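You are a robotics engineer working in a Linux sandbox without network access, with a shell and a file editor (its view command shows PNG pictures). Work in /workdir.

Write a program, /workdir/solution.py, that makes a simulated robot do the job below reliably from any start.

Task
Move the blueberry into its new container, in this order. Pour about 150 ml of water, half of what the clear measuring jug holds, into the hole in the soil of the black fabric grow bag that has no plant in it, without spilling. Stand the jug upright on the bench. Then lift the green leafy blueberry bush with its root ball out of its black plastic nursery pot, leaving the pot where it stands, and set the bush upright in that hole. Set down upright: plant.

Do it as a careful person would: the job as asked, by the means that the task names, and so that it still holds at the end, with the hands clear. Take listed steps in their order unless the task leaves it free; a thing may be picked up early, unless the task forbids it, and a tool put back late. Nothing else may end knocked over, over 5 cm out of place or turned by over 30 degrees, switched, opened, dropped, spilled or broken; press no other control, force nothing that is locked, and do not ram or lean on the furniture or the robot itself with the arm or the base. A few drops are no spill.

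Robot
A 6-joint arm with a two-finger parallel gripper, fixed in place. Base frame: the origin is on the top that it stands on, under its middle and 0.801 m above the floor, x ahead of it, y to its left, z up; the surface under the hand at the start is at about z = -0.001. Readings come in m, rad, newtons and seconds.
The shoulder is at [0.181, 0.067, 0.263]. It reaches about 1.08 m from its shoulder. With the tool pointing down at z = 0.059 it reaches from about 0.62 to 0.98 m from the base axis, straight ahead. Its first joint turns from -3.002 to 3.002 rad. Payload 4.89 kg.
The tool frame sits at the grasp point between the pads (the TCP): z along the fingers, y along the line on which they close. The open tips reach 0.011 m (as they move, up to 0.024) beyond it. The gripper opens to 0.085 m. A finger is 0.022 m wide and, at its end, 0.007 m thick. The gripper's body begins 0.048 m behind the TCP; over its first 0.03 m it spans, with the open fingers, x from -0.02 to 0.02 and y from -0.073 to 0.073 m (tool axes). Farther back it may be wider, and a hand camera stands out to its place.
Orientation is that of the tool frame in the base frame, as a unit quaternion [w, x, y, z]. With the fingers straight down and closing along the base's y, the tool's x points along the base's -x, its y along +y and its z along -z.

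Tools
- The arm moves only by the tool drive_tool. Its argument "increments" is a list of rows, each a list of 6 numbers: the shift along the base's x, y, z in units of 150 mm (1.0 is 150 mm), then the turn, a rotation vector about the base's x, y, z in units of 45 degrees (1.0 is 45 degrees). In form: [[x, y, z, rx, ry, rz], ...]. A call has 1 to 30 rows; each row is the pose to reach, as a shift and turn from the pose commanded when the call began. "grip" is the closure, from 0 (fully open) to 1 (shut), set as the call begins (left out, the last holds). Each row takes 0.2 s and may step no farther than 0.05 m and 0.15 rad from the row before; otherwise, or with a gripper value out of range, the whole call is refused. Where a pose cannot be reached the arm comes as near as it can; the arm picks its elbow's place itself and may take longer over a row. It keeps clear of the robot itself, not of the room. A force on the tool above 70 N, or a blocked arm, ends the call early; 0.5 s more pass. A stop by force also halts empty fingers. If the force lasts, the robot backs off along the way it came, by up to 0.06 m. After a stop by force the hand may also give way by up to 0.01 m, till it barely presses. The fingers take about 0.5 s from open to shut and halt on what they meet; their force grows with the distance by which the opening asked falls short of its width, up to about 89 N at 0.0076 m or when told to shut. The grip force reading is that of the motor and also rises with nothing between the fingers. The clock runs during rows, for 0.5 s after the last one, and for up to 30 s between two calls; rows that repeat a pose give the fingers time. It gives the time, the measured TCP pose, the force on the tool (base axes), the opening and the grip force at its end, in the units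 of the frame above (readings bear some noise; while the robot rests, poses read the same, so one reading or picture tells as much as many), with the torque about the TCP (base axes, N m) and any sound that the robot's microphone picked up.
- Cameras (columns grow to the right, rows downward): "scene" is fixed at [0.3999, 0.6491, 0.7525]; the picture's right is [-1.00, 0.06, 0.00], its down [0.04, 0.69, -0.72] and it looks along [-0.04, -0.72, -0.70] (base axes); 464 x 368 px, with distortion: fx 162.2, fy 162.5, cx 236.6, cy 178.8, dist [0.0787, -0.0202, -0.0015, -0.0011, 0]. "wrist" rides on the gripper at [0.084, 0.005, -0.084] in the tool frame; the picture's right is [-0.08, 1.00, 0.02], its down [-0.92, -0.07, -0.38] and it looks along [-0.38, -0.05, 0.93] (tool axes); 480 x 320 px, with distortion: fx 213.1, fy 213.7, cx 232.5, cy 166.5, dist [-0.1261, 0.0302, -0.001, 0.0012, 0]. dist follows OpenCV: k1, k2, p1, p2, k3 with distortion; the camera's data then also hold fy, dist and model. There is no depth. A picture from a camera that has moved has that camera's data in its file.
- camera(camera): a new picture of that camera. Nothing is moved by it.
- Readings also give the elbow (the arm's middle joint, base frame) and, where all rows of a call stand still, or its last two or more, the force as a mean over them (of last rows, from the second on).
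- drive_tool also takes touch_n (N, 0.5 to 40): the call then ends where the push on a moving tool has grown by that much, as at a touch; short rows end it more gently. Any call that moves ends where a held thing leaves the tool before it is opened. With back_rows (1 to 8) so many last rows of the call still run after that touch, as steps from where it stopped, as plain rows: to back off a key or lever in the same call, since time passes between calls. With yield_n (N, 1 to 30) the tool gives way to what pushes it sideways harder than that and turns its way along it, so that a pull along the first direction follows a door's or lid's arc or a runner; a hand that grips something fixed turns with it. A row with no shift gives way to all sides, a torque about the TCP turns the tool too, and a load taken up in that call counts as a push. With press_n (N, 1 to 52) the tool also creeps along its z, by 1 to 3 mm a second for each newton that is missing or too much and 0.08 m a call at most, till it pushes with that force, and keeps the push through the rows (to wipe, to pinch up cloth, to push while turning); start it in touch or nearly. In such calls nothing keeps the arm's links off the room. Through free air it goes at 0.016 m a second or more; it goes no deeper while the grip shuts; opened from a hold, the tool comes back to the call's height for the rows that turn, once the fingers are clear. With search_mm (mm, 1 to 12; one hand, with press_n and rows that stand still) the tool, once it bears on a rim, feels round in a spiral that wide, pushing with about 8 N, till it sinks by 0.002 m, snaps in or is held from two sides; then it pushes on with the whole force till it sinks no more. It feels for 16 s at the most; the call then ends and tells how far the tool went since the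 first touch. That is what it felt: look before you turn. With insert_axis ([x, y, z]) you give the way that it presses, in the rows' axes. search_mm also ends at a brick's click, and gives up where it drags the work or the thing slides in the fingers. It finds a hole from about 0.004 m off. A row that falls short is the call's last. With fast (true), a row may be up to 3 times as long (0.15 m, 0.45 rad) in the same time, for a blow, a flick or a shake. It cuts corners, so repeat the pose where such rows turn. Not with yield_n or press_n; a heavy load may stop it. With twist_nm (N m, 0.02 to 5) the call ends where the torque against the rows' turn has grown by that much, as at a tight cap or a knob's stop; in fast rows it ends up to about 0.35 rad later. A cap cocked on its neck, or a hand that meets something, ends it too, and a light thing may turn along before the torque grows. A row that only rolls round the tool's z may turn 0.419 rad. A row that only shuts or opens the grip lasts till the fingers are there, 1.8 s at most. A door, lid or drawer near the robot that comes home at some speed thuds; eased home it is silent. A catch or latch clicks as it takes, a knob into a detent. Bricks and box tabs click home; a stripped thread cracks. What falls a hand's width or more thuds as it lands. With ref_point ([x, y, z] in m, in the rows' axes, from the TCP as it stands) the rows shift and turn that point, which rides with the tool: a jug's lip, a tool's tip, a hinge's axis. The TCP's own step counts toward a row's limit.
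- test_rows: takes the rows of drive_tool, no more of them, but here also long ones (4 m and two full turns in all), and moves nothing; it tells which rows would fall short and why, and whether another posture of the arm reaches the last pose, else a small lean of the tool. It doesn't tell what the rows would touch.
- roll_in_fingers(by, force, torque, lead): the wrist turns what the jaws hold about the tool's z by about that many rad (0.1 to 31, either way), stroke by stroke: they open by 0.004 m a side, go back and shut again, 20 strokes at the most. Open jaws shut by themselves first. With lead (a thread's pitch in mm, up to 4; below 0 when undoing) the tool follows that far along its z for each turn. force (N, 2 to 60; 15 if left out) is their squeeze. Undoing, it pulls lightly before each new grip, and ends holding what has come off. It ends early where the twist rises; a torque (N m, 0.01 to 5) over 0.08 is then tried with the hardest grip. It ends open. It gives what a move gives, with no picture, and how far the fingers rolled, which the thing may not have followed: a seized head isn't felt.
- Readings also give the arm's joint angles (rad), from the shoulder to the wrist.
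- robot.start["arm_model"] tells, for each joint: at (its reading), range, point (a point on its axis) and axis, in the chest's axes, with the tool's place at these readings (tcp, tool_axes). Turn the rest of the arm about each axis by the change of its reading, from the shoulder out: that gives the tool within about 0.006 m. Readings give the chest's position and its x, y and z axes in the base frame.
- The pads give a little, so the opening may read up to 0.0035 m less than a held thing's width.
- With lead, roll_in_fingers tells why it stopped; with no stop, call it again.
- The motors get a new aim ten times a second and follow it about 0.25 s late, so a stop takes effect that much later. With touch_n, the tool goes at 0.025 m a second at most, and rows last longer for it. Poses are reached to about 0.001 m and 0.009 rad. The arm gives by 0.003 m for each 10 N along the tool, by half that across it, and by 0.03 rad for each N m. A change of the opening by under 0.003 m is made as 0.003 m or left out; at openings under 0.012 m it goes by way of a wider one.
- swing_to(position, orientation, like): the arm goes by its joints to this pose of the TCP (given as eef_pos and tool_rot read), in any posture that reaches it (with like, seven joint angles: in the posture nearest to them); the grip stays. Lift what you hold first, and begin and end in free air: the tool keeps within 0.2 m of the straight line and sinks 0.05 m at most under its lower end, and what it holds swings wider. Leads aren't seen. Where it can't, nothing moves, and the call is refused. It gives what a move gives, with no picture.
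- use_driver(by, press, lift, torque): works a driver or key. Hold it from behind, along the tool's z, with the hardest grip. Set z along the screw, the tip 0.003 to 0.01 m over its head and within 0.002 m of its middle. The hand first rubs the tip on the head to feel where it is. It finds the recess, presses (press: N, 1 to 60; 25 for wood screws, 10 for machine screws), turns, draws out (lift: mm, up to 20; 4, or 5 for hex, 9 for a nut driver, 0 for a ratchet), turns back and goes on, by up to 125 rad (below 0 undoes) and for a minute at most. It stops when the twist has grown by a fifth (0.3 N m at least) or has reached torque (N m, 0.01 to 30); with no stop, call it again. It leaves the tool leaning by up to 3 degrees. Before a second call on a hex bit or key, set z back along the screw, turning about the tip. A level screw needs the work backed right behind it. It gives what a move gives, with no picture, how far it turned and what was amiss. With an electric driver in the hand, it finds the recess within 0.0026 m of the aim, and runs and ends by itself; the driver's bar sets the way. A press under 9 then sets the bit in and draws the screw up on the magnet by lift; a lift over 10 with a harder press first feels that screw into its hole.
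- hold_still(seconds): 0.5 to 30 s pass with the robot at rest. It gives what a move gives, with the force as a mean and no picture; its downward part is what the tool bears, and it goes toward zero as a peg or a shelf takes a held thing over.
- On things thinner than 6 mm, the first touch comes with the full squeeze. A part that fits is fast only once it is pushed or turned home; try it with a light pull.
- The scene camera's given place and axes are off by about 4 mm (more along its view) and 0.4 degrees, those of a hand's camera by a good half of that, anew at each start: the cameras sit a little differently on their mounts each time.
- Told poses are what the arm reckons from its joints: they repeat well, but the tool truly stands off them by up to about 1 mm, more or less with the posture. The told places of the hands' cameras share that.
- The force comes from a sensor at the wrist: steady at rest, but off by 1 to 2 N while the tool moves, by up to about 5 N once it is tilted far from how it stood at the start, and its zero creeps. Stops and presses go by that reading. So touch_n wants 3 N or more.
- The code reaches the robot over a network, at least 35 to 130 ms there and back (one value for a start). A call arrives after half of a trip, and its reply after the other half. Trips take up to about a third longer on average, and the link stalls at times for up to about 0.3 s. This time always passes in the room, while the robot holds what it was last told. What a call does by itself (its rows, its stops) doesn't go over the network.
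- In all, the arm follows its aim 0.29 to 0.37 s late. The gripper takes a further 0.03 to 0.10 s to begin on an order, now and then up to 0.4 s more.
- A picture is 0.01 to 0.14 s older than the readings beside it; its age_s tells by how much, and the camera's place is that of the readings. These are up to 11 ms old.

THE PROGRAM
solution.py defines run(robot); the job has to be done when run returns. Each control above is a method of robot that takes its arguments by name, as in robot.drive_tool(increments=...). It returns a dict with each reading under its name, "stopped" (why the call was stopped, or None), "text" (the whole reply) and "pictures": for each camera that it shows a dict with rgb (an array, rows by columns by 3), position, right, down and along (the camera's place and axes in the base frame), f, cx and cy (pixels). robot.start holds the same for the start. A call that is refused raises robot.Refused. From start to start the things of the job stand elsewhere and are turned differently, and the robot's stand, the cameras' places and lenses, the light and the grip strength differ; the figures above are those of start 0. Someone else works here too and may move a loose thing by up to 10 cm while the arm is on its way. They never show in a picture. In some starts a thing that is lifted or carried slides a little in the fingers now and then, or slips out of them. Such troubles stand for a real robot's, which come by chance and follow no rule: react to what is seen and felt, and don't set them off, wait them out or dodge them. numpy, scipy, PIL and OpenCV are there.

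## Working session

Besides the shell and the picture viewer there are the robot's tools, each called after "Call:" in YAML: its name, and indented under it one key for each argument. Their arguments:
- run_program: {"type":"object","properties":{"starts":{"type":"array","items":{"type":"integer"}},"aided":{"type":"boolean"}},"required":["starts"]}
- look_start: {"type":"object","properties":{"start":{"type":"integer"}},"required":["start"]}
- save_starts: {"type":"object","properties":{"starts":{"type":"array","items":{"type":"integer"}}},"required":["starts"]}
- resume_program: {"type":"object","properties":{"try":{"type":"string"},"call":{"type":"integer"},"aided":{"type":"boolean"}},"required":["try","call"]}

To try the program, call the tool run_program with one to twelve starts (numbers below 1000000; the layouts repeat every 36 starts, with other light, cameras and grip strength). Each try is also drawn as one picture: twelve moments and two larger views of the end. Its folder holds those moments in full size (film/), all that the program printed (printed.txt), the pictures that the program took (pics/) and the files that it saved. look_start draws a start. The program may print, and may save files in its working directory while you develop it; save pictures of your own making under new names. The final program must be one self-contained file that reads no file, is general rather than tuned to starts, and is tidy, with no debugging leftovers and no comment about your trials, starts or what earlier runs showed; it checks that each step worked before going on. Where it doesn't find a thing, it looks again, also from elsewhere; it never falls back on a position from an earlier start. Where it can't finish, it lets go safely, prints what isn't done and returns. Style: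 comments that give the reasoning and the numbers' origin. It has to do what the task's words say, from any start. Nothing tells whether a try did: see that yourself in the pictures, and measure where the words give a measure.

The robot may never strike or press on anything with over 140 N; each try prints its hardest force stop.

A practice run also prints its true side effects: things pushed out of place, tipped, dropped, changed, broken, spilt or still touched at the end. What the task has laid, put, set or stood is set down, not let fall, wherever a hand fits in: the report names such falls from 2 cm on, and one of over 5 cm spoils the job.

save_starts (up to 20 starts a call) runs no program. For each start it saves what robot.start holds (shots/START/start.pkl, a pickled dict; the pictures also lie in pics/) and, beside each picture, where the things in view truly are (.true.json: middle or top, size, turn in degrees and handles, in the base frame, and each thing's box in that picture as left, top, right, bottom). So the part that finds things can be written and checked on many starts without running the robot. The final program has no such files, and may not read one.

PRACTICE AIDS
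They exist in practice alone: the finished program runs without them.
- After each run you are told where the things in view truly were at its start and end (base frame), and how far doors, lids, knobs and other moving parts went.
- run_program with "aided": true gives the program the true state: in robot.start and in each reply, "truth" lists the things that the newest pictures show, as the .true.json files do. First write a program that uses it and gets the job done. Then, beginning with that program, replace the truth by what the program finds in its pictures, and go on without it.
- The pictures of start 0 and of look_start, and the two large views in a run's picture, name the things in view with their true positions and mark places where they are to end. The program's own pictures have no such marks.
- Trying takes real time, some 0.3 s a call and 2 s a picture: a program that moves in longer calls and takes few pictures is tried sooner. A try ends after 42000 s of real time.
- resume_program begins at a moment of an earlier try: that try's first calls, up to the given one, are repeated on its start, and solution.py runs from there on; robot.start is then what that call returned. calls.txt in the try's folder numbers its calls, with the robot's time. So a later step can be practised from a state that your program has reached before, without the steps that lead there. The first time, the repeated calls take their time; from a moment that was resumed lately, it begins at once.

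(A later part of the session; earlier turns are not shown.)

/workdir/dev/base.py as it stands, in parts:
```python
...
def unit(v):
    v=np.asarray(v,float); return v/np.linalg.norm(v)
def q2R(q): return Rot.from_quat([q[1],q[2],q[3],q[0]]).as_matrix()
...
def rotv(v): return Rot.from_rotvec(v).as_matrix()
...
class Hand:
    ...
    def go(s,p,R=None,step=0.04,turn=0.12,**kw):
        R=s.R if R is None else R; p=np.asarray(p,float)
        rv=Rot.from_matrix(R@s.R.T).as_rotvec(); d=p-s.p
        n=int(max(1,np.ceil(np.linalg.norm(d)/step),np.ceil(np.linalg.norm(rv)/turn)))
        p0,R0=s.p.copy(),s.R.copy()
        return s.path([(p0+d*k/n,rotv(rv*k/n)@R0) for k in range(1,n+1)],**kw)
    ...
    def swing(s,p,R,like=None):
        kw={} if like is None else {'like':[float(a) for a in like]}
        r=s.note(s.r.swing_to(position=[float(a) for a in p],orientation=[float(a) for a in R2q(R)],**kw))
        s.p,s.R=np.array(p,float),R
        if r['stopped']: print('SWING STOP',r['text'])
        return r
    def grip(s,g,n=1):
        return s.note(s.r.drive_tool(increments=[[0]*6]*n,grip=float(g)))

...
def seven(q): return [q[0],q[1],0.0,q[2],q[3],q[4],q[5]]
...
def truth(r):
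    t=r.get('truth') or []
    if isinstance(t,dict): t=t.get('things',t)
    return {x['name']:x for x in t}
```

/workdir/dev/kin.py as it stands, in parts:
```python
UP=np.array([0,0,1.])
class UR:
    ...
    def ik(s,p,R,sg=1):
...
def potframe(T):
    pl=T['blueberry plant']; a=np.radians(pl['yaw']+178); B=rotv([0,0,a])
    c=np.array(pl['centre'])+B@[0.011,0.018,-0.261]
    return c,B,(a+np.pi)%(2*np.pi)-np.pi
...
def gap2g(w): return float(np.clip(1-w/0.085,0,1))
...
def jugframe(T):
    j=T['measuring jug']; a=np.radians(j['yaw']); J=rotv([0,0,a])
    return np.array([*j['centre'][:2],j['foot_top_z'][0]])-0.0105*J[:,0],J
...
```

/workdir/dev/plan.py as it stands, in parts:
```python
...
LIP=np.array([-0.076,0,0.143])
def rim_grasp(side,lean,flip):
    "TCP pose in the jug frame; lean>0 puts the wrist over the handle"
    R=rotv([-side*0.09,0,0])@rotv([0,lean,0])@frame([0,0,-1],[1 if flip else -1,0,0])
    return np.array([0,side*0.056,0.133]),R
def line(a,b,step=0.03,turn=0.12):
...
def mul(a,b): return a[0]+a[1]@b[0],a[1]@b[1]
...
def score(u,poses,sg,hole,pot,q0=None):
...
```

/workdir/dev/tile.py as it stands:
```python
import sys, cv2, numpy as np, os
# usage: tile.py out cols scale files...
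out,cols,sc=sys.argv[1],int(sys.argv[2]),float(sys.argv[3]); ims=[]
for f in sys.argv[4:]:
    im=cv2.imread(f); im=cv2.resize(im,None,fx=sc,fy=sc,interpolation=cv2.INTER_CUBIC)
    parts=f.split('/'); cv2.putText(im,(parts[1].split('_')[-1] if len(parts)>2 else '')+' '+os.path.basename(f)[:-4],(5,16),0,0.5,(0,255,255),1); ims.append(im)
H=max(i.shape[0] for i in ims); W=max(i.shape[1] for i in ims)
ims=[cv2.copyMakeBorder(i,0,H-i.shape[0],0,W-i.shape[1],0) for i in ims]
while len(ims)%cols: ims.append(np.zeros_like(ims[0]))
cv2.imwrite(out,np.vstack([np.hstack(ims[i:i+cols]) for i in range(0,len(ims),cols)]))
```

Call:
run_program:
  starts: [0,12,31,16,24,28,1,22,26,19]
  aided: true

```text
start 0: the program ran to its end; ended at 118 s after 63 calls; force stops 0; side effects: spilled 198 ml or g; something was spilt; picture: runs/012_start0/film.png
truly, at the start (base frame, m): measuring jug middle [0.791, 0.129, 0.072], turned 176.0 degrees; open grow bag middle [0.355, -0.256, 0.076], turned -178.0 degrees; potting bench top [0.127, -0.35, -0.001], turned -178.0 degrees; blueberry plant middle [0.692, -0.417, 0.26], turned -178.0 degrees; planting hole top [0.355, -0.255, 0.04], turned -178.0 degrees; grow bag rim middle [0.354, -0.256, 0.193]
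truly, at the end (base frame, m): measuring jug middle [0.824, 0.122, 0.072], turned -158.0 degrees; open grow bag middle [0.351, -0.253, 0.076], turned -176.0 degrees; potting bench top [0.127, -0.35, -0.001], turned -178.0 degrees; blueberry plant middle [0.692, -0.417, 0.26], turned -178.0 degrees; hand brush middle [1.104, -0.009, 0.038], turned -92.0 degrees
30 -1 1 0.0
at t 12.7 [0. 0. 0.] [0. 0. 0.] 0.0453 0.1 ([0.791, 0.129, 0.072], 176.0, 0, {})  
  shut t 14.2 [ 0.16  0.49 -0.2 ] [0.43 0.03 0.04] 0.0064 88.4 ([0.791, 0.128, 0.073], 176.0, 1, {})  
  lift t 18.7 [ 0.16 -0.11 -6.35] [ 0.33 -0.07  0.  ] 0.006 88.1 ([0.793, 0.126, 0.129], 177.0, 3, {})  
  over t 30.7 [ 0.51 -0.29 -6.51] [0.38 0.05 0.  ] 0.0053 86.7 ([0.257, -0.254, 0.333], -177.0, 8, {})  
  56 t 39.3 [ 0.32  0.19 -7.11] [ 0.25 -0.32  0.03] 0.0053 86.4 ([0.227, -0.252, 0.344], -174.0, 48, {})  
  60 t 43.0 [ 0.29  0.9  -6.87] [ 0.16 -0.37  0.06] 0.0053 86.9 ([0.229, -0.252, 0.343], -173.0, 51, {})  
  64 t 46.7 [ 0.24  0.78 -6.89] [ 0.16 -0.35  0.08] 0.0053 86.5 ([0.231, -0.253, 0.34], -171.0, 55, {})  
  68 t 50.4 [ 0.69  0.95 -7.01] [ 0.14 -0.34  0.1 ] 0.0053 86.9 ([0.234, -0.253, 0.337], -170.0, 60, {})  
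  72 t 54.1 [ 0.43  0.81 -6.17] [ 0.15 -0.36  0.07] 0.0053 86.8 ([0.236, -0.253, 0.335], -168.0, 64, {})  
  wait t 56.1 [ 0.48  0.8  -5.95] [ 0.14 -0.34  0.08] 0.0053 86.5 ([0.236, -0.253, 0.335], -168.0, 64, {})  
  wait t 58.2 [ 0.52  0.82 -5.88] [ 0.14 -0.35  0.07] 0.0053 86.7 ([0.236, -0.253, 0.335], -168.0, 64, {})  
  wait t 60.2 [ 0.52  0.82 -5.78] [ 0.13 -0.35  0.09] 0.0053 87.1 ([0.236, -0.253, 0.335], -168.0, 64, {})  
  wait t 62.2 [ 0.51  0.83 -5.68] [ 0.12 -0.34  0.08] 0.0053 86.5 ([0.236, -0.253, 0.335], -168.0, 64, {})  
  over t 69.7 [ 0.46  0.04 -5.12] [ 0.31  0.09 -0.02] 0.0053 86.5 ([0.257, -0.255, 0.333], -177.0, 9, {})  
  lift t 82.6 [-0.25 -0.45 -5.44] [ 0.37 -0.04  0.03] 0.0053 86.8 ([0.8, 0.123, 0.123], -177.0, 9, {})  
  empty t 113.1 [ 0.04 -0.88 -3.75] [0.27 0.   0.06] 0.0044 85.6 ([0.81, 0.121, 0.124], -173.0, 16, {})  
  down t 115.5 [-0.16  0.16 -1.63] [ 0.15 -0.01  0.01] 0.0044 85.8 ([0.81, 0.121, 0.078], -173.0, 16, {}) stopped in row 1: the force on the tool changed by as much as was asked; the commanded pose now lies on the row's line, as far along as the tool got 
  off t 117.9 [ 0.14 -0.14 -0.73] [ 0.   -0.05 -0.01] 0.0449 0.0 ([0.824, 0.122, 0.072], -158.0, 0, {})

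start 12: the program ran to its end; ended at 123 s after 63 calls; force stops 0; side effects: spilled 108 ml or g; something was spilt; picture: runs/012_start12/film.png
truly, at the start (base frame, m): measuring jug middle [0.815, 0.173, 0.071], turned 73.0 degrees; open grow bag middle [0.459, -0.213, 0.075], turned -174.0 degrees; potting bench top [0.238, -0.323, -0.002], turned -174.0 degrees; blueberry plant middle [0.806, -0.351, 0.259], turned -174.0 degrees; planting hole top [0.458, -0.213, 0.039], turned -174.0 degrees; bottle cap middle [0.35, -0.751, 0.319], turned -157.0 degrees; bottle cap middle [0.182, -0.723, 0.319], turned 154.0 degrees; grow bag rim middle [0.458, -0.213, 0.192]; sack top middle [0.011, -0.593, 0.33]; pouch top middle [0.128, -0.394, 0.125]; full water bottle middle [0.35, -0.751, 0.161], turned -157.0 degrees; part-used water bottle middle [0.182, -0.723, 0.161], turned 154.0 degrees
truly, at the end (base frame, m): measuring jug middle [0.82, 0.171, 0.071], turned 73.0 degrees; open grow bag middle [0.458, -0.212, 0.075], turned -173.0 degrees; blueberry plant middle [0.806, -0.351, 0.259], turned -174.0 degrees
30 1 1 0.0
at t 15.9 [0. 0. 0.] [0. 0. 0.] 0.0452 0.1 ([0.815, 0.173, 0.071], 73.0, 0, {})  
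  shut t 17.6 [ 0.15 -0.07 -0.22] [0.17 0.04 0.02] 0.0062 53.5 ([0.817, 0.174, 0.072], 74.0, 2, {})  
  lift t 22.3 [ 0.24  0.08 -5.31] [-0.01  0.27 -0.04] 0.0062 53.6 ([0.816, 0.173, 0.132], 74.0, 2, {})  
  over t 34.6 [ 0.2  -0.78 -5.25] [ 0.04  0.22 -0.01] 0.0062 52.7 ([0.492, -0.111, 0.343], 74.0, 2, {})  
  56 t 43.4 [ 1.5  -1.86 -2.63] [-0.04  0.47 -0.12] 0.0062 53.8 ([0.497, -0.093, 0.357], 74.0, 56, {})  
  60 t 47.3 [ 2.07 -2.12 -3.27] [ 0.05  0.51 -0.08] 0.0062 54.1 ([0.496, -0.096, 0.355], 74.0, 60, {})  
  64 t 51.2 [ 2.37 -2.09 -2.59] [ 0.05  0.53 -0.03] 0.0062 53.9 ([0.496, -0.099, 0.352], 74.0, 64, {})  
  68 t 55.1 [ 1.9  -2.21 -1.53] [ 0.01  0.49 -0.05] 0.0062 53.2 ([0.495, -0.102, 0.35], 75.0, 68, {})  
  72 t 59.0 [ 1.55 -2.21 -0.8 ] [ 0.01  0.37 -0.12] 0.0062 53.5 ([0.494, -0.107, 0.346], 74.0, 72, {})  
  wait t 61.3 [ 1.55 -2.18 -0.66] [ 0.    0.36 -0.12] 0.0062 53.7 ([0.494, -0.107, 0.346], 74.0, 72, {})  
  wait t 63.4 [ 1.58 -2.16 -0.61] [ 0.02  0.39 -0.09] 0.0062 53.2 ([0.494, -0.107, 0.346], 74.0, 72, {})  
  wait t 65.5 [ 1.54 -2.15 -0.61] [-0.01  0.37 -0.11] 0.0062 53.4 ([0.494, -0.107, 0.346], 74.0, 72, {})  
  wait t 67.6 [ 1.52 -2.14 -0.62] [-0.02  0.37 -0.11] 0.0062 53.2 ([0.494, -0.107, 0.346], 74.0, 72, {})  
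  over t 75.2 [-0.36  0.4  -2.48] [-0.04  0.04  0.06] 0.0062 53.1 ([0.492, -0.111, 0.343], 74.0, 2, {})  
  lift t 88.5 [ 0.94 -1.08 -3.24] [ 0.09  0.21 -0.04] 0.0062 53.7 ([0.817, 0.173, 0.132], 74.0, 2, {})  
  empty t 117.5 [-0.09 -0.42 -2.1 ] [-0.04  0.03  0.  ] 0.0062 53.0 ([0.817, 0.173, 0.132], 73.0, 2, {})  
  down t 120.8 [-0.59 -0.46 -0.17] [-0.04  0.    0.03] 0.0062 52.8 ([0.817, 0.173, 0.073], 73.0, 2, {}) stopped in row 1: the force on the tool changed by as much as was asked; the commanded pose now lies on the row's line, as far along as the tool got 
  off t 123.3 [-0.29 -1.16 -1.97] [-0.02 -0.03  0.  ] 0.0449 0.1 ([0.82, 0.171, 0.071], 73.0, 0, {})

start 31: the program crashed; ended at 18 s after 16 calls; force stops 0; side effects: measuring jug is still touched; picture: runs/012_start31/film.png
truly, at the start (base frame, m): measuring jug middle [0.614, 0.045, 0.072], turned -124.0 degrees; open grow bag middle [0.363, -0.267, 0.076], turned 179.0 degrees; potting bench top [0.129, -0.347, -0.001], turned 179.0 degrees; blueberry plant middle [0.689, -0.45, 0.259], turned 179.0 degrees; grow bag rim middle [0.362, -0.267, 0.192]
truly, at the end (base frame, m): measuring jug middle [0.613, 0.045, 0.132], turned -122.0 degrees; open grow bag middle [0.363, -0.267, 0.076], turned 179.0 degrees; potting bench top [0.129, -0.347, -0.001], turned 179.0 degrees; blueberry plant middle [0.689, -0.45, 0.259], turned 179.0 degrees; grow bag rim middle [0.362, -0.267, 0.192]
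30 1 0 0.3490658503988659
at t 11.5 [0. 0. 0.] [0. 0. 0.] 0.0451 0.1 ([0.614, 0.045, 0.072], -124.0, 0, {})  
  shut t 13.0 [-0.24 -0.47  0.07] [-0.11 -0.08  0.04] 0.0064 66.9 ([0.613, 0.044, 0.073], -122.0, 2, {})  
  lift t 17.5 [-0.18 -0.16 -4.46] [-0.11 -0.21 -0.01] 0.0064 66.3 ([0.613, 0.045, 0.132], -122.0, 2, {})  
Traceback (most recent call last):
  File "solution.py", line 221, in run
    h.path(way); h.note(robot.hold_still(seconds=2)); jsay(h,'  over',w0); robot.camera(camera='wrist')
    ~~~~~~^^^^^
  File "solution.py", line 34, in path
    r=s.note(s.r.drive_tool(increments=[[float(a) for a in x] for x in rows],**kw))
             ~~~~~~~~~~~~~~^^^^^^^^^^^^^^^^^^^^^^^^^^^^^^^^^^^^^^^^^^^^^^^^^^^^^^^
Refused: row 1 steps farther than a row can; nothing moved

start 16: the program ran to its end; ended at 118 s after 60 calls; force stops 0; side effects: spilled 140 ml or g; something was spilt; picture: runs/012_start16/film.png
truly, at the start (base frame, m): measuring jug middle [0.807, 0.031, 0.069], turned -177.0 degrees; open grow bag middle [0.36, -0.243, 0.074], turned -176.0 degrees; potting bench top [0.134, -0.344, -0.003], turned -176.0 degrees; blueberry plant middle [0.701, -0.395, 0.257], turned -176.0 degrees; planting hole top [0.359, -0.243, 0.037], turned -176.0 degrees; bottle cap middle [0.201, -0.708, 0.318], turned -141.0 degrees; sack top middle [-0.104, -0.604, 0.329]; grow bag rim middle [0.359, -0.243, 0.19]; pouch top middle [0.021, -0.41, 0.124]
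truly, at the end (base frame, m): measuring jug middle [0.807, 0.026, 0.069], turned -177.0 degrees; open grow bag middle [0.36, -0.243, 0.074], turned -176.0 degrees; potting bench top [0.134, -0.344, -0.003], turned -176.0 degrees; blueberry plant middle [0.701, -0.395, 0.257], turned -176.0 degrees; hand brush middle [1.102, 0.023, 0.036], turned -90.0 degrees
30 -1 1 0.0
at t 15.5 [0. 0. 0.] [0. 0. 0.] 0.0451 0.0 ([0.807, 0.031, 0.069], -177.0, 0, {})  
  shut t 16.8 [-0.13  0.94  0.1 ] [0.39 0.05 0.02] 0.0064 54.2 ([0.807, 0.03, 0.07], -176.0, 1, {})  
  lift t 21.3 [ 0.14  0.01 -4.7 ] [ 0.26  0.04 -0.04] 0.0064 54.2 ([0.807, 0.029, 0.131], -176.0, 2, {})  
  over t 33.6 [ 0.6   0.1  -4.34] [ 0.29  0.1  -0.03] 0.0064 54.3 ([0.253, -0.251, 0.341], -176.0, 2, {})  
  56 t 42.4 [ 1.09 -0.22 -4.  ] [ 0.32 -0.06 -0.1 ] 0.0064 54.1 ([0.234, -0.252, 0.357], -176.0, 56, {})  
  60 t 46.1 [ 1.22 -0.14 -3.97] [ 0.32 -0.06 -0.12] 0.0064 53.9 ([0.237, -0.252, 0.354], -176.0, 60, {})  
  64 t 49.8 [ 1.22 -0.33 -3.73] [ 0.28 -0.04 -0.11] 0.0064 54.4 ([0.24, -0.252, 0.352], -176.0, 64, {})  
  68 t 53.6 [ 1.27 -0.6  -3.2 ] [ 0.28  0.02 -0.14] 0.0064 54.6 ([0.244, -0.252, 0.349], -176.0, 68, {})  
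  wait t 55.7 [ 1.26 -0.63 -3.01] [ 0.27  0.03 -0.15] 0.0064 54.2 ([0.244, -0.252, 0.349], -176.0, 68, {})  
  wait t 57.8 [ 1.26 -0.64 -2.92] [ 0.27  0.04 -0.15] 0.0064 54.8 ([0.244, -0.252, 0.349], -176.0, 68, {})  
  wait t 59.9 [ 1.25 -0.63 -2.83] [ 0.24  0.02 -0.13] 0.0064 53.9 ([0.244, -0.252, 0.349], -176.0, 68, {})  
  wait t 61.9 [ 1.24 -0.62 -2.79] [ 0.24  0.06 -0.14] 0.0064 53.9 ([0.244, -0.252, 0.349], -176.0, 68, {})  
  over t 69.3 [-0.04 -0.33 -2.66] [0.23 0.03 0.01] 0.0064 54.5 ([0.253, -0.252, 0.341], -176.0, 2, {})  
  lift t 82.2 [-0.1   0.06 -2.76] [ 0.17  0.02 -0.01] 0.0064 53.6 ([0.807, 0.029, 0.131], -176.0, 2, {})  
  empty t 112.1 [-0.48 -0.05 -1.31] [ 0.11 -0.05 -0.01] 0.0064 54.1 ([0.807, 0.029, 0.131], -176.0, 2, {})  
  down t 115.1 [-0.17  0.4   0.9 ] [ 0.06  0.04 -0.04] 0.0064 53.8 ([0.808, 0.029, 0.071], -176.0, 2, {}) stopped in row 1: the force on the tool changed by as much as was asked; the commanded pose now lies on the row's line, as far along as the tool got 
  off t 117.5 [-0.07  0.   -0.2 ] [ 0.02  0.   -0.02] 0.0449 0.1 ([0.807, 0.026, 0.069], -177.0, 0, {})

start 24: the program crashed; ended at 19 s after 16 calls; force stops 0; side effects: measuring jug is still touched; picture: runs/012_start24/film.png
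truly, at the start (base frame, m): measuring jug middle [0.728, 0.006, 0.066], turned -52.0 degrees; open grow bag middle [0.429, -0.273, 0.071], turned -175.0 degrees; potting bench top [0.205, -0.376, -0.006], turned -175.0 degrees; blueberry plant middle [0.772, -0.421, 0.254], turned -175.0 degrees; planting hole top [0.429, -0.273, 0.034], turned -175.0 degrees; grow bag rim middle [0.428, -0.273, 0.187]; bottle cap middle [0.283, -0.757, 0.314], turned 174.0 degrees
truly, at the end (base frame, m): measuring jug middle [0.729, 0.006, 0.127], turned -53.0 degrees; open grow bag middle [0.429, -0.273, 0.071], turned -175.0 degrees; blueberry plant middle [0.772, -0.421, 0.254], turned -175.0 degrees; grow bag rim middle [0.428, -0.273, 0.187]; black nursery pot middle [0.782, -0.403, 0.087], turned -123.0 degrees
30 -1 0 -0.6981317007977318
at t 13.1 [0. 0. 0.] [0. 0. 0.] 0.0452 0.1 ([0.728, 0.006, 0.066], -52.0, 0, {})  
  shut t 14.7 [-0.06 -0.65  0.13] [-0.28  0.21 -0.03] 0.0065 35.5 ([0.729, 0.005, 0.067], -53.0, 1, {})  
  lift t 19.3 [ 0.48  0.01 -5.  ] [-0.12  0.3   0.  ] 0.0065 36.4 ([0.729, 0.006, 0.127], -53.0, 2, {})  
Traceback (most recent call last):
  File "solution.py", line 221, in run
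    h.path(way); h.note(robot.hold_still(seconds=2)); jsay(h,'  over',w0); robot.camera(camera='wrist')
    ~~~~~~^^^^^
  File "solution.py", line 34, in path
    r=s.note(s.r.drive_tool(increments=[[float(a) for a in x] for x in rows],**kw))
             ~~~~~~~~~~~~~~^^^^^^^^^^^^^^^^^^^^^^^^^^^^^^^^^^^^^^^^^^^^^^^^^^^^^^^
Refused: row 1 steps farther than a row can; nothing moved

start 28: the program crashed; ended at 18 s after 16 calls; force stops 0; side effects: measuring jug is still touched; picture: runs/012_start28/film.png
truly, at the start (base frame, m): measuring jug middle [0.66, 0.095, 0.063], turned -178.0 degrees; open grow bag middle [0.426, -0.193, 0.068], turned -175.0 degrees; potting bench top [0.203, -0.297, -0.009], turned -175.0 degrees; blueberry plant middle [0.769, -0.341, 0.251], turned -175.0 degrees; planting hole top [0.426, -0.193, 0.031], turned -175.0 degrees; grow bag rim middle [0.425, -0.193, 0.184]
truly, at the end (base frame, m): measuring jug middle [0.659, 0.094, 0.104], turned 178.0 degrees; open grow bag middle [0.426, -0.193, 0.068], turned -175.0 degrees; potting bench top [0.203, -0.297, -0.009], turned -175.0 degrees; blueberry plant middle [0.769, -0.341, 0.251], turned -175.0 degrees; grow bag rim middle [0.425, -0.193, 0.184]
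15 -1 1 0.0
at t 11.4 [0. 0. 0.] [0. 0. 0.] 0.0452 0.0 ([0.66, 0.095, 0.063], -178.0, 0, {})  
  shut t 12.9 [-0.34  0.71  0.09] [0.35 0.02 0.  ] 0.0056 79.5 ([0.659, 0.094, 0.064], -179.0, 1, {})  
  lift t 17.7 [ 0.72 -0.31 -4.91] [ 0.29  0.08 -0.01] 0.0056 79.0 ([0.659, 0.094, 0.104], 178.0, 1, {})  
Traceback (most recent call last):
  File "solution.py", line 221, in run
    h.path(way); h.note(robot.hold_still(seconds=2)); jsay(h,'  over',w0); robot.camera(camera='wrist')
    ~~~~~~^^^^^
  File "solution.py", line 34, in path
    r=s.note(s.r.drive_tool(increments=[[float(a) for a in x] for x in rows],**kw))
             ~~~~~~~~~~~~~~^^^^^^^^^^^^^^^^^^^^^^^^^^^^^^^^^^^^^^^^^^^^^^^^^^^^^^^
Refused: row 1 steps farther than a row can; nothing moved

start 1: the program ran to its end; ended at 88 s after 54 calls; force stops 0; side effects: none; picture: runs/012_start1/film.png
truly, at the start (base frame, m): measuring jug middle [0.927, -0.079, 0.067], turned -179.0 degrees; open grow bag middle [0.384, -0.326, 0.072], turned 180.0 degrees; blueberry plant middle [0.712, -0.504, 0.255], turned 180.0 degrees; planting hole top [0.383, -0.326, 0.035], turned 180.0 degrees; grow bag rim middle [0.384, -0.325, 0.188]
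truly, at the end (base frame, m): measuring jug middle [0.937, -0.086, 0.067], turned -173.0 degrees; open grow bag middle [0.384, -0.326, 0.072], turned 180.0 degrees; blueberry plant middle [0.712, -0.504, 0.255], turned 180.0 degrees; hand brush middle [1.144, -0.117, 0.034], turned -94.0 degrees
30 -1 1 0.0
at t 11.8 [0. 0. 0.] [0. 0. 0.] 0.0452 0.0 ([0.927, -0.079, 0.067], -179.0, 0, {})  
  shut t 13.4 [-0.3   0.3  -0.07] [ 0.22 -0.07 -0.01] 0.0062 68.4 ([0.927, -0.081, 0.068], -179.0, 1, {})  
  lift t 18.0 [ 0.07 -0.01 -5.44] [ 0.23 -0.02 -0.08] 0.0062 68.6 ([0.928, -0.083, 0.125], -178.0, 3, {})  
  over t 30.1 [ 0.22  0.42 -5.29] [ 0.19  0.03 -0.09] 0.0059 67.6 ([0.281, -0.332, 0.332], -176.0, 5, {})  
  56 t 38.7 [ 0.47 -1.37 -4.5 ] [ 0.44 -0.32  0.03] 0.0059 68.1 ([0.255, -0.332, 0.347], -173.0, 52, {})  
  60 t 42.4 [ 0.75 -1.79 -4.12] [ 0.57 -0.36 -0.03] 0.0059 68.1 ([0.257, -0.332, 0.345], -173.0, 56, {})  
  64 t 46.2 [ 0.4  -2.2  -4.61] [ 0.57 -0.33 -0.05] 0.0059 68.0 ([0.26, -0.333, 0.343], -172.0, 60, {})  
  68 t 50.0 [ 0.97 -2.44 -4.13] [ 0.56 -0.21 -0.12] 0.0059 67.7 ([0.263, -0.332, 0.34], -171.0, 64, {})  
  72 t 53.7 [ 0.69 -2.66 -3.42] [ 0.48 -0.23 -0.06] 0.0059 67.2 ([0.267, -0.333, 0.337], -170.0, 68, {})  
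  wait t 55.9 [ 0.69 -2.7  -3.14] [ 0.5  -0.21 -0.09] 0.0059 68.0 ([0.267, -0.333, 0.337], -170.0, 68, {})  
  wait t 57.9 [ 0.71 -2.65 -3.03] [ 0.51 -0.2  -0.11] 0.0059 67.2 ([0.267, -0.333, 0.337], -170.0, 68, {})  
  wait t 60.0 [ 0.71 -2.66 -2.93] [ 0.51 -0.22 -0.12] 0.0059 67.6 ([0.267, -0.333, 0.337], -170.0, 68, {})  
  wait t 62.0 [ 0.71 -2.66 -2.86] [ 0.51 -0.2  -0.11] 0.0059 67.5 ([0.267, -0.333, 0.337], -170.0, 68, {})  
  over t 69.4 [ 0.04  0.23 -3.64] [ 0.06 -0.01 -0.1 ] 0.0059 67.3 ([0.281, -0.332, 0.333], -176.0, 4, {})  
  lift t 82.5 [-0.3   0.09 -3.76] [ 0.15 -0.05 -0.04] 0.0059 67.6 ([0.931, -0.084, 0.121], -176.0, 5, {})  
  down t 85.3 [ 0.16  0.45 -1.8 ] [ 0.06  0.12 -0.09] 0.0059 67.9 ([0.931, -0.084, 0.07], -176.0, 4, {}) stopped in row 1: the force on the tool changed by as much as was asked; the commanded pose now lies on the row's line, as far along as the tool got 
  off t 87.8 [ 0.36  0.15 -0.7 ] [-0.05 -0.03 -0.07] 0.0449 0.0 ([0.937, -0.086, 0.067], -173.0, 0, {})

start 22: the program crashed; ended at 19 s after 16 calls; force stops 0; side effects: measuring jug is still touched; picture: runs/012_start22/film.png
truly, at the start (base frame, m): measuring jug middle [0.7, -0.152, 0.072], turned -16.0 degrees; open grow bag middle [0.346, -0.294, 0.076], turned 176.0 degrees; potting bench top [0.109, -0.361, -0.001], turned 176.0 degrees; blueberry plant middle [0.662, -0.492, 0.259], turned 176.0 degrees; planting hole top [0.346, -0.293, 0.04], turned 176.0 degrees; grow bag rim middle [0.345, -0.294, 0.192]; bottle cap middle [0.133, -0.719, 0.32], turned 127.0 degrees
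truly, at the end (base frame, m): measuring jug middle [0.701, -0.154, 0.133], turned -14.0 degrees; open grow bag middle [0.346, -0.294, 0.076], turned 176.0 degrees; blueberry plant middle [0.662, -0.492, 0.259], turned 176.0 degrees; dry leaf middle [0.516, -0.335, 0.001], turned -103.0 degrees; black nursery pot middle [0.675, -0.476, 0.092], turned -132.0 degrees; grow bag rim middle [0.345, -0.294, 0.192]; hand brush middle [1.118, -0.134, 0.038], turned -98.0 degrees
30 1 0 0.6981317007977318
at t 12.8 [0. 0. 0.] [0. 0. 0.] 0.0452 0.0 ([0.7, -0.152, 0.072], -16.0, 0, {})  
  shut t 14.3 [ 0.07 -0.51  0.13] [ 0.08 -0.11  0.  ] 0.0068 57.2 ([0.701, -0.154, 0.073], -14.0, 2, {})  
  lift t 18.7 [ 0.16  0.05 -4.85] [0.23 0.   0.01] 0.0065 56.3 ([0.701, -0.154, 0.133], -14.0, 2, {})  
Traceback (most recent call last):
  File "solution.py", line 221, in run
    h.path(way); h.note(robot.hold_still(seconds=2)); jsay(h,'  over',w0); robot.camera(camera='wrist')
    ~~~~~~^^^^^
  File "solution.py", line 34, in path
    r=s.note(s.r.drive_tool(increments=[[float(a) for a in x] for x in rows],**kw))
             ~~~~~~~~~~~~~~^^^^^^^^^^^^^^^^^^^^^^^^^^^^^^^^^^^^^^^^^^^^^^^^^^^^^^^
Refused: row 1 steps farther than a row can; nothing moved

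start 26: the program crashed; ended at 20 s after 16 calls; force stops 0; side effects: measuring jug is still touched; picture: runs/012_start26/film.png
truly, at the start (base frame, m): measuring jug middle [0.717, 0.023, 0.064], turned 18.0 degrees; open grow bag middle [0.346, -0.287, 0.069], turned -180.0 degrees; potting bench top [0.115, -0.372, -0.008], turned -180.0 degrees; blueberry plant middle [0.677, -0.46, 0.252], turned -180.0 degrees; planting hole top [0.346, -0.286, 0.032], turned -180.0 degrees; grow bag rim middle [0.345, -0.287, 0.185]; sack top middle [-0.139, -0.617, 0.324]; pouch top middle [-0.002, -0.431, 0.119]; bottle cap middle [0.188, -0.798, 0.313], turned -125.0 degrees; mycorrhizae pouch middle [0.033, -0.372, 0.046], turned 149.0 degrees
truly, at the end (base frame, m): measuring jug middle [0.717, 0.02, 0.122], turned 18.0 degrees; open grow bag middle [0.346, -0.287, 0.069], turned -180.0 degrees; blueberry plant middle [0.677, -0.46, 0.252], turned -180.0 degrees
30 1 0 0.0
at t 13.6 [0. 0. 0.] [0. 0. 0.] 0.0452 0.0 ([0.717, 0.023, 0.064], 18.0, 0, {})  
  shut t 15.2 [-0.1  -0.18  0.41] [ 0.1   0.01 -0.02] 0.0065 32.9 ([0.717, 0.021, 0.066], 18.0, 2, {})  
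  lift t 19.9 [ 0.16  0.09 -4.8 ] [ 0.24  0.12 -0.04] 0.0061 32.7 ([0.717, 0.02, 0.122], 18.0, 2, {})  
Traceback (most recent call last):
  File "solution.py", line 221, in run
    h.path(way); h.note(robot.hold_still(seconds=2)); jsay(h,'  over',w0); robot.camera(camera='wrist')
    ~~~~~~^^^^^
  File "solution.py", line 34, in path
    r=s.note(s.r.drive_tool(increments=[[float(a) for a in x] for x in rows],**kw))
             ~~~~~~~~~~~~~~^^^^^^^^^^^^^^^^^^^^^^^^^^^^^^^^^^^^^^^^^^^^^^^^^^^^^^^
Refused: row 1 steps farther than a row can; nothing moved

start 19: the program crashed; ended at 20 s after 16 calls; force stops 0; side effects: measuring jug is still touched; picture: runs/012_start19/film.png
truly, at the start (base frame, m): measuring jug middle [0.676, -0.142, 0.072], turned 91.0 degrees; open grow bag middle [0.338, -0.326, 0.077], turned 175.0 degrees; potting bench top [0.1, -0.388, 0.0], turned 175.0 degrees; blueberry plant middle [0.65, -0.531, 0.26], turned 175.0 degrees; planting hole top [0.338, -0.325, 0.04], turned 175.0 degrees; grow bag rim middle [0.337, -0.326, 0.193]
truly, at the end (base frame, m): measuring jug middle [0.674, -0.142, 0.133], turned 90.0 degrees; open grow bag middle [0.338, -0.326, 0.077], turned 175.0 degrees; blueberry plant middle [0.65, -0.531, 0.26], turned 175.0 degrees; black nursery pot middle [0.663, -0.515, 0.093], turned -133.0 degrees; hand brush middle [1.113, -0.182, 0.038], turned -99.0 degrees; grow bag rim middle [0.337, -0.326, 0.193]
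30 -1 1 0.0
at t 13.5 [0. 0. 0.] [0. 0. 0.] 0.0452 0.1 ([0.676, -0.142, 0.072], 91.0, 0, {})  
  shut t 15.2 [-0.59 -0.09 -0.17] [ 0.08 -0.05  0.01] 0.0065 31.7 ([0.674, -0.142, 0.074], 90.0, 2, {})  
  lift t 19.9 [ 0.37  0.66 -4.73] [-0.01 -0.19 -0.04] 0.0065 31.8 ([0.674, -0.142, 0.133], 90.0, 2, {})  
Traceback (most recent call last):
  File "solution.py", line 221, in run
    h.path(way); h.note(robot.hold_still(seconds=2)); jsay(h,'  over',w0); robot.camera(camera='wrist')
    ~~~~~~^^^^^
  File "solution.py", line 34, in path
    r=s.note(s.r.drive_tool(increments=[[float(a) for a in x] for x in rows],**kw))
             ~~~~~~~~~~~~~~^^^^^^^^^^^^^^^^^^^^^^^^^^^^^^^^^^^^^^^^^^^^^^^^^^^^^^^
Refused: row 1 steps farther than a row can; nothing moved
```

```bash
cd /workdir && ls runs/012_start16/pics | grep png | tr '\n' ' '; ls runs/012_start31/pics | grep png | tr '\n' ' '; F=$(ls runs/012_start16/pics/*wrist.png | sed -n '2p;3p;5p;6p;9p;10p;13p;14p'); G=$(ls runs/012_start31/pics/*wrist.png | sed -n '2p;5p'); H=$(ls runs/012_start28/pics/*wrist.png | sed -n '4p;5p'); python3 dev/tile.py dev/a.png 4 1 $F $G $H
```

```text
000_scene.png 000_wrist.png 004_scene.png 007_wrist.png 012_wrist.png 015_wrist.png 019_wrist.png 024_wrist.png 028_wrist.png 032_wrist.png 035_wrist.png 039_wrist.png 041_scene.png 047_wrist.png 051_wrist.png 058_wrist.png 071_wrist.png 077_wrist.png 000_scene.png 000_wrist.png 003_scene.png 006_wrist.png 011_wrist.png 014_wrist.png 017_wrist.png 
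```

View /workdir/dev/a.png

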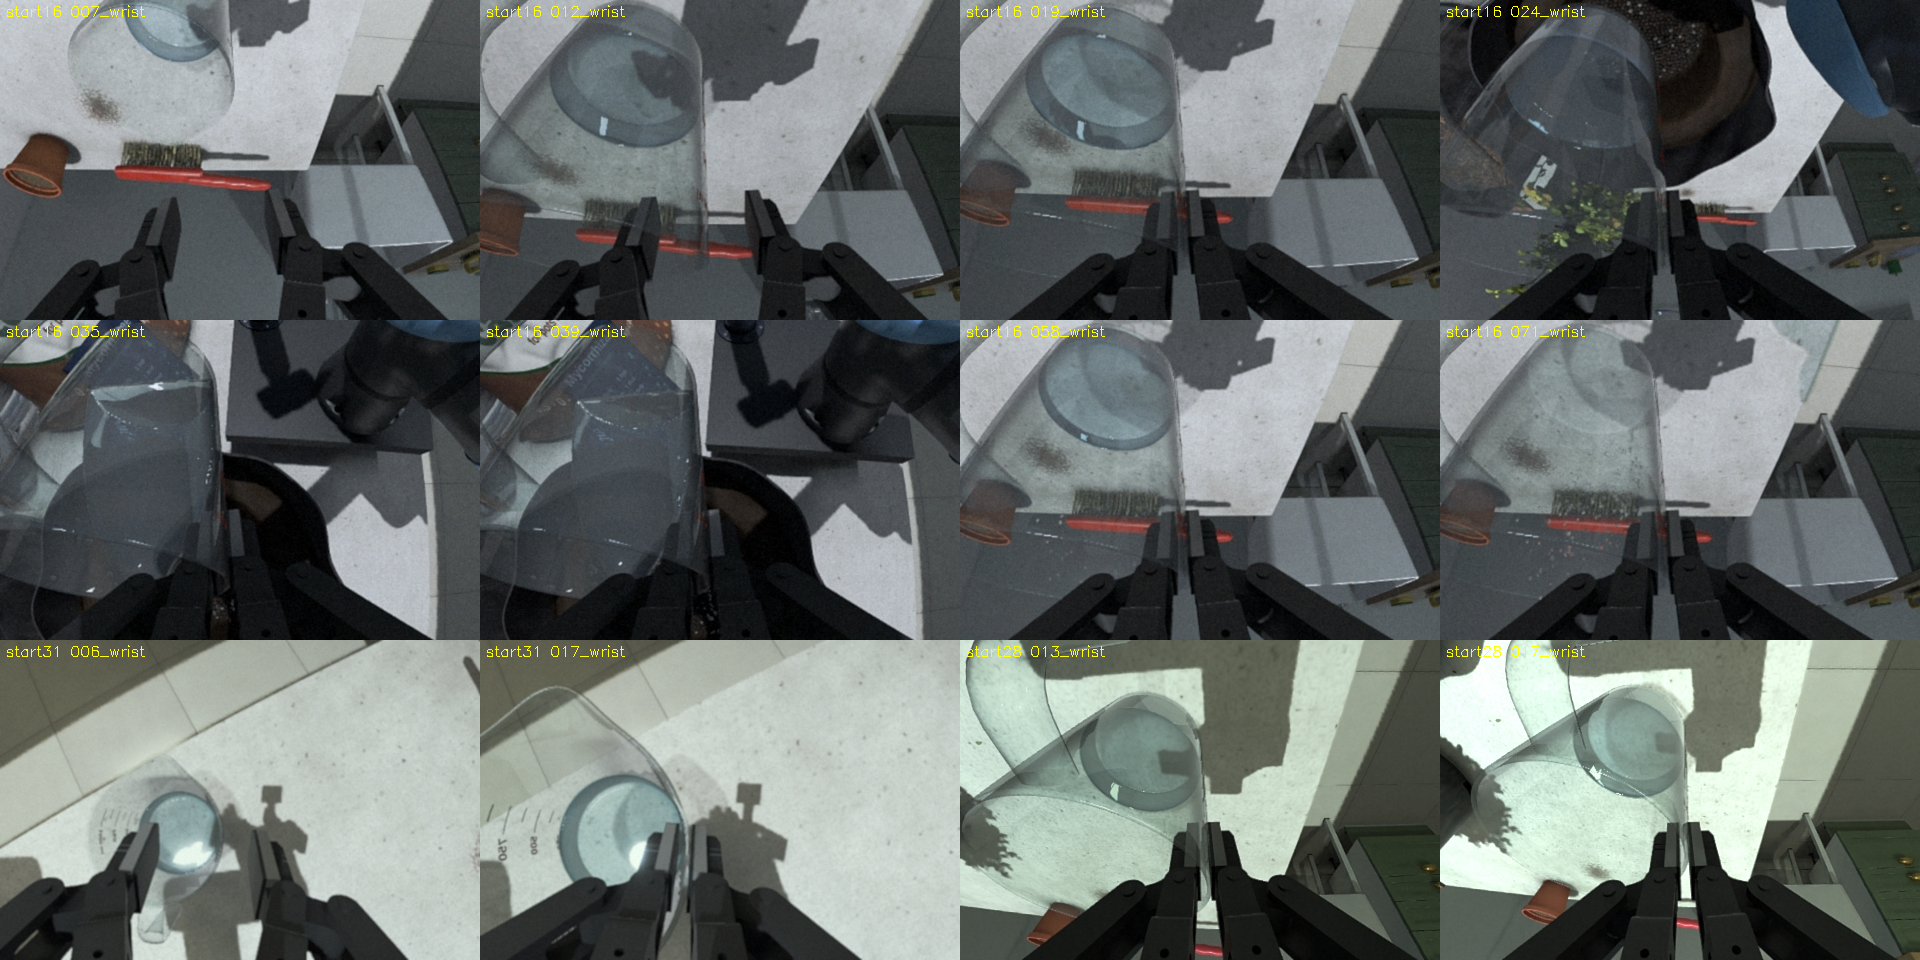

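```bash
cd /workdir && sed -i 's/def rim_grasp(side,lean,flip):/def rim_grasp(side,lean,flip,z=0.12):/; s/return np.array(\[0,side\*0.056,0.133\]),R/return np.array([0,side*(0.056+0.09*(z-0.133)),z]),R/' dev/plan.py && cat > dev/ex10.py <<'E'
def run(robot):
    np.set_printoptions(precision=3,suppress=True,linewidth=250)
    h=Hand(robot); u=UR(robot.start); T=truth(robot.start); f=open('log.txt','w')
    pot,B,a0=potframe(T); c,J=jugframe(T); hole=np.array([*T['open grow bag']['centre'][:2],c[2]])
    h.go([h.p[0],h.p[1],0.58]); h.go([0.5,0.02,0.58])
    for lean,sq in ((20,0.002),(20,1),(0,1),(30,0.002),(30,1)):
        T=truth(robot.camera(camera='scene')); c,J=jugframe(T); best=(0,)
        for side in (1,-1):
            g=rim_grasp(side,np.radians(lean),0); p,R=mul((c,J),g)
            best=max(best,(score(u,[(p+UP*0.1,R),(p,R)],1,hole,pot)[0],side))
        if len(best)==1: print(lean,'no',file=f); continue
        g=rim_grasp(best[1],np.radians(lean),0); p,R=mul((c,J),g)
        h.swing(p+0.1*UP,R,seven(u.ik(p+0.1*UP,R))); h.grip(gap2g(0.04))
        h.go(p+0.055*UP); h.go(p,touch_n=4); short=h.p[2]-p[2]
        h.grip(1,2)
        if sq<1: h.grip(gap2g(h.last['finger_gap']-sq),2)
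        def rel():
            r=h.last; j=truth(r)['measuring jug']; return q2R(r['tool_rot']).T@(np.array(j['centre'])-r['eef_pos'])
        r0=rel(); o='lean %d sq %g short %.3f gap %.4f F %.0f:'%(lean,sq,short,h.last['finger_gap'],h.last['gripper_force'])
        inw=-unit([p[0]-0.06,p[1],0])
        for q,th in ((p+0.02*UP,0),(p+0.06*UP,0),(p+0.1*UP+0.1*inw,0),(p+0.1*UP+0.1*inw+[0,0.1,0],0),(p+0.1*UP+0.1*inw+[0,0.1,0],40),(p+0.1*UP+0.1*inw,0),(p+0.04*UP,0)):
            h.go(q,rotv(-J[:,1]*np.radians(th))@R,step=0.015,turn=0.06); o+=' %s'%np.round(1000*g[1]@(rel()-r0)).astype(int)
        print(o,h.last['finger_gap'],file=f,flush=True)
        h.go(p-[0,0,0.005],touch_n=6); h.grip(gap2g(0.04)); h.go(h.p+0.1*UP)
E
cat dev/base.py dev/kin.py dev/plan.py dev/ex10.py > solution.py
```

```text
(no output)
```

Call:
run_program:
  starts: [0,1,28,26,2,7]
  aided: true

```text
start 0: the program ran to its end; ended at 131 s after 69 calls; force stops 0; side effects: none; picture: runs/013_start0/film.png
truly, at the start (base frame, m): measuring jug middle [0.791, 0.129, 0.072], turned 176.0 degrees; open grow bag middle [0.355, -0.256, 0.076], turned -178.0 degrees; potting bench top [0.127, -0.35, -0.001], turned -178.0 degrees; blueberry plant middle [0.692, -0.417, 0.26], turned -178.0 degrees; planting hole top [0.355, -0.255, 0.04], turned -178.0 degrees; grow bag rim middle [0.354, -0.256, 0.193]
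truly, at the end (base frame, m): measuring jug middle [0.823, 0.129, 0.072], turned 167.0 degrees; open grow bag middle [0.355, -0.256, 0.076], turned -178.0 degrees; potting bench top [0.127, -0.35, -0.001], turned -178.0 degrees; blueberry plant middle [0.692, -0.417, 0.26], turned -178.0 degrees; hand brush middle [1.104, -0.009, 0.038], turned -92.0 degrees
STOP None 0.0515 [0.7107, 0.1111, 0.219] [-0.07, 0.475, 0.0, 1.574, 2.046, 1.478, 3.063] [0.4, -1.0, -6.5] ['out of reach, approached as far as the arm can: row 4 (row 4: joint 6 at its end (1 is at the shoulder); short by 0.009 m and 0.017 rad)']
STOP None 0.0447 [0.7106, 0.1179, 0.2189] [-0.058, 0.529, 0.0, 1.461, 1.869, 1.482, 3.058] [0.5, -0.6, -6.4] ['out of reach, approached as far as the arm can: row 3 (row 3: joint 6 at its end (1 is at the shoulder); short by 0.006 m and 0.052 rad)']
STOP stopped in row 12: the held thing left the tool; the commanded pose is now the measured one 0.0032 [0.717, 0.1653, 0.2158] [0.033, 0.578, 0.0, 1.386, 1.834, 1.532, 3.051] [0.3, 0.1, -5.7] []

start 1: the program ran to its end; ended at 153 s after 84 calls; force stops 0; side effects: none; picture: runs/013_start1/film.png
truly, at the start (base frame, m): measuring jug middle [0.927, -0.079, 0.067], turned -179.0 degrees; open grow bag middle [0.384, -0.326, 0.072], turned 180.0 degrees; blueberry plant middle [0.712, -0.504, 0.255], turned 180.0 degrees; planting hole top [0.383, -0.326, 0.035], turned 180.0 degrees; grow bag rim middle [0.384, -0.325, 0.188]
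truly, at the end (base frame, m): measuring jug middle [0.973, -0.099, 0.067], turned 176.0 degrees; open grow bag middle [0.384, -0.326, 0.072], turned 180.0 degrees; blueberry plant middle [0.712, -0.504, 0.255], turned 180.0 degrees; hand brush middle [1.144, -0.117, 0.034], turned -94.0 degrees; sown clay pot middle [1.116, -0.416, 0.04], turned 180.0 degrees; black nursery pot middle [0.724, -0.486, 0.088], turned -128.0 degrees
STOP None 0.0009 [0.8541, 0.0732, 0.2147] [-0.021, 1.299, 0.0, 0.024, 0.937, 1.754, 2.929] [-0.2, -0.8, -4.8] ['out of reach, approached as far as the arm can: row 9 (row 9: joint 3 at its end (1 is at the shoulder); short by 0.002 m and 0.105 rad)']

start 28: the program ran to its end; ended at 84 s after 53 calls; force stops 0; side effects: none; picture: runs/013_start28/film.png
truly, at the start (base frame, m): measuring jug middle [0.66, 0.095, 0.063], turned -178.0 degrees; open grow bag middle [0.426, -0.193, 0.068], turned -175.0 degrees; potting bench top [0.203, -0.297, -0.009], turned -175.0 degrees; blueberry plant middle [0.769, -0.341, 0.251], turned -175.0 degrees; planting hole top [0.426, -0.193, 0.031], turned -175.0 degrees; grow bag rim middle [0.425, -0.193, 0.184]
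truly, at the end (base frame, m): measuring jug middle [0.656, 0.098, 0.063], turned -167.0 degrees; open grow bag middle [0.426, -0.193, 0.068], turned -175.0 degrees; potting bench top [0.203, -0.297, -0.009], turned -175.0 degrees; blueberry plant middle [0.769, -0.341, 0.251], turned -175.0 degrees; grow bag rim middle [0.425, -0.193, 0.184]; dry leaf middle [0.592, -0.22, -0.007], turned -135.0 degrees; black nursery pot middle [0.78, -0.323, 0.084], turned -123.0 degrees
STOP None 0.0087 [0.5721, 0.1253, 0.2114] [-0.082, 0.124, 0.0, 2.241, 2.7, 1.436, 3.054] [0.2, -0.7, -4.1] ['out of reach, approached as far as the arm can: row 7 (row 7: joint 6 at its end (1 is at the shoulder); short by 0.008 m and 0.0 rad)']
STOP None 0.0075 [0.5725, 0.1265, 0.2103] [-0.059, 0.183, 0.0, 2.032, 2.271, 1.477, 3.06] [0.3, -1.8, -4.2] ['out of reach, approached as far as the arm can: row 6 (row 6: joint 6 at its end (1 is at the shoulder); short by 0.003 m and 0.052 rad)']
STOP None 0.0275 [0.5738, 0.1078, 0.211] [-0.112, 0.12, 0.0, 2.25, 2.709, 1.443, 3.058] [-0.2, -1.8, -4.5] ['out of reach, approached as far as the arm can: row 6 (row 6: joint 6 at its end (1 is at the shoulder); short by 0.013 m and 0.0 rad)']
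STOP None 0.0247 [0.5736, 0.1106, 0.2105] [-0.101, 0.133, 0.0, 2.168, 2.527, 1.454, 3.06] [0.7, -1.4, -4.2] ['out of reach, approached as far as the arm can: row 3 (row 3: joint 6 at its end (1 is at the shoulder); short by 0.004 m and 0.052 rad)']

start 26: the program ran to its end; ended at 146 s after 84 calls; force stops 0; side effects: none; picture: runs/013_start26/film.png
truly, at the start (base frame, m): measuring jug middle [0.717, 0.023, 0.064], turned 18.0 degrees; open grow bag middle [0.346, -0.287, 0.069], turned -180.0 degrees; potting bench top [0.115, -0.372, -0.008], turned -180.0 degrees; blueberry plant middle [0.677, -0.46, 0.252], turned -180.0 degrees; planting hole top [0.346, -0.286, 0.032], turned -180.0 degrees; grow bag rim middle [0.345, -0.287, 0.185]; sack top middle [-0.139, -0.617, 0.324]; pouch top middle [-0.002, -0.431, 0.119]; bottle cap middle [0.188, -0.798, 0.313], turned -125.0 degrees; mycorrhizae pouch middle [0.033, -0.372, 0.046], turned 149.0 degrees
truly, at the end (base frame, m): measuring jug middle [0.68, 0.007, 0.064], turned -2.0 degrees; open grow bag middle [0.346, -0.287, 0.069], turned -180.0 degrees; blueberry plant middle [0.677, -0.46, 0.252], turned -180.0 degrees
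STOP stopped in row 5: the held thing left the tool; the commanded pose is now the measured one 0.066 [0.5847, 0.116, 0.2118] [0.007, 0.258, 0.0, 1.901, 2.122, 1.66, -0.314] [-1.2, -0.9, -4.7] []

start 2: the program ran to its end; ended at 148 s after 84 calls; force stops 0; side effects: none; picture: runs/013_start2/film.png
truly, at the start (base frame, m): measuring jug middle [0.706, 0.03, 0.067], turned 156.0 degrees; open grow bag middle [0.411, -0.313, 0.072], turned 178.0 degrees; potting bench top [0.176, -0.388, -0.005], turned 178.0 degrees; blueberry plant middle [0.733, -0.501, 0.255], turned 178.0 degrees
truly, at the end (base frame, m): measuring jug middle [0.7, 0.021, 0.067], turned 136.0 degrees; open grow bag middle [0.411, -0.313, 0.072], turned 178.0 degrees; blueberry plant middle [0.733, -0.501, 0.255], turned 178.0 degrees

start 7: the program ran to its end; ended at 144 s after 84 calls; force stops 0; side effects: none; picture: runs/013_start7/film.png
truly, at the start (base frame, m): measuring jug middle [0.836, 0.006, 0.07], turned -177.0 degrees; open grow bag middle [0.391, -0.273, 0.074], turned -174.0 degrees; blueberry plant middle [0.738, -0.41, 0.258], turned -174.0 degrees; planting hole top [0.391, -0.272, 0.038], turned -174.0 degrees; grow bag rim middle [0.39, -0.273, 0.191]
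truly, at the end (base frame, m): measuring jug middle [0.852, 0.014, 0.07], turned -177.0 degrees; open grow bag middle [0.391, -0.273, 0.074], turned -174.0 degrees; potting bench top [0.17, -0.383, -0.003], turned -174.0 degrees; blueberry plant middle [0.738, -0.41, 0.258], turned -174.0 degrees; hand brush middle [1.121, 0.026, 0.036], turned -88.0 degrees
STOP None 0.0238 [0.7534, 0.0346, 0.2168] [-0.19, 0.454, 0.0, 1.761, 2.557, 1.442, 3.058] [-0.8, -0.6, -4.2] ['out of reach, approached as far as the arm can: row 6 (row 6: joint 6 at its end (1 is at the shoulder); short by 0.009 m and 0.017 rad)']
STOP None 0.0178 [0.7531, 0.0407, 0.2167] [-0.173, 0.51, 0.0, 1.562, 2.176, 1.468, 3.06] [-0.9, -0.6, -4.0] ['out of reach, approached as far as the arm can: row 5 (row 5: joint 6 at its end (1 is at the shoulder); short by 0.004 m and 0.07 rad)']
STOP None 0.0081 [0.7498, 0.1491, 0.2169] [0.042, 0.483, 0.0, 1.826, 2.838, 1.632, 3.065] [-1.8, -0.2, -4.4] ['out of reach, approached as far as the arm can: row 7 (row 7: joint 6 at its end (1 is at the shoulder); short by 0.009 m and 0.017 rad)']
STOP None 0.0165 [0.7541, 0.1415, 0.2169] [0.031, 0.489, 0.0, 1.817, 2.831, 1.632, 3.061] [-1.1, 0.1, -4.6] ['out of reach, approached as far as the arm can: row 7 (row 7: joint 6 at its end (1 is at the shoulder); short by 0.017 m and 0.017 rad)']
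STOP None 0.0108 [0.7541, 0.1472, 0.2171] [0.044, 0.534, 0.0, 1.548, 2.262, 1.642, 3.063] [-1.0, 0.2, -3.6] ['out of reach, approached as far as the arm can: row 7 (row 7: joint 6 at its end (1 is at the shoulder); short by 0.004 m and 0.07 rad)']
```

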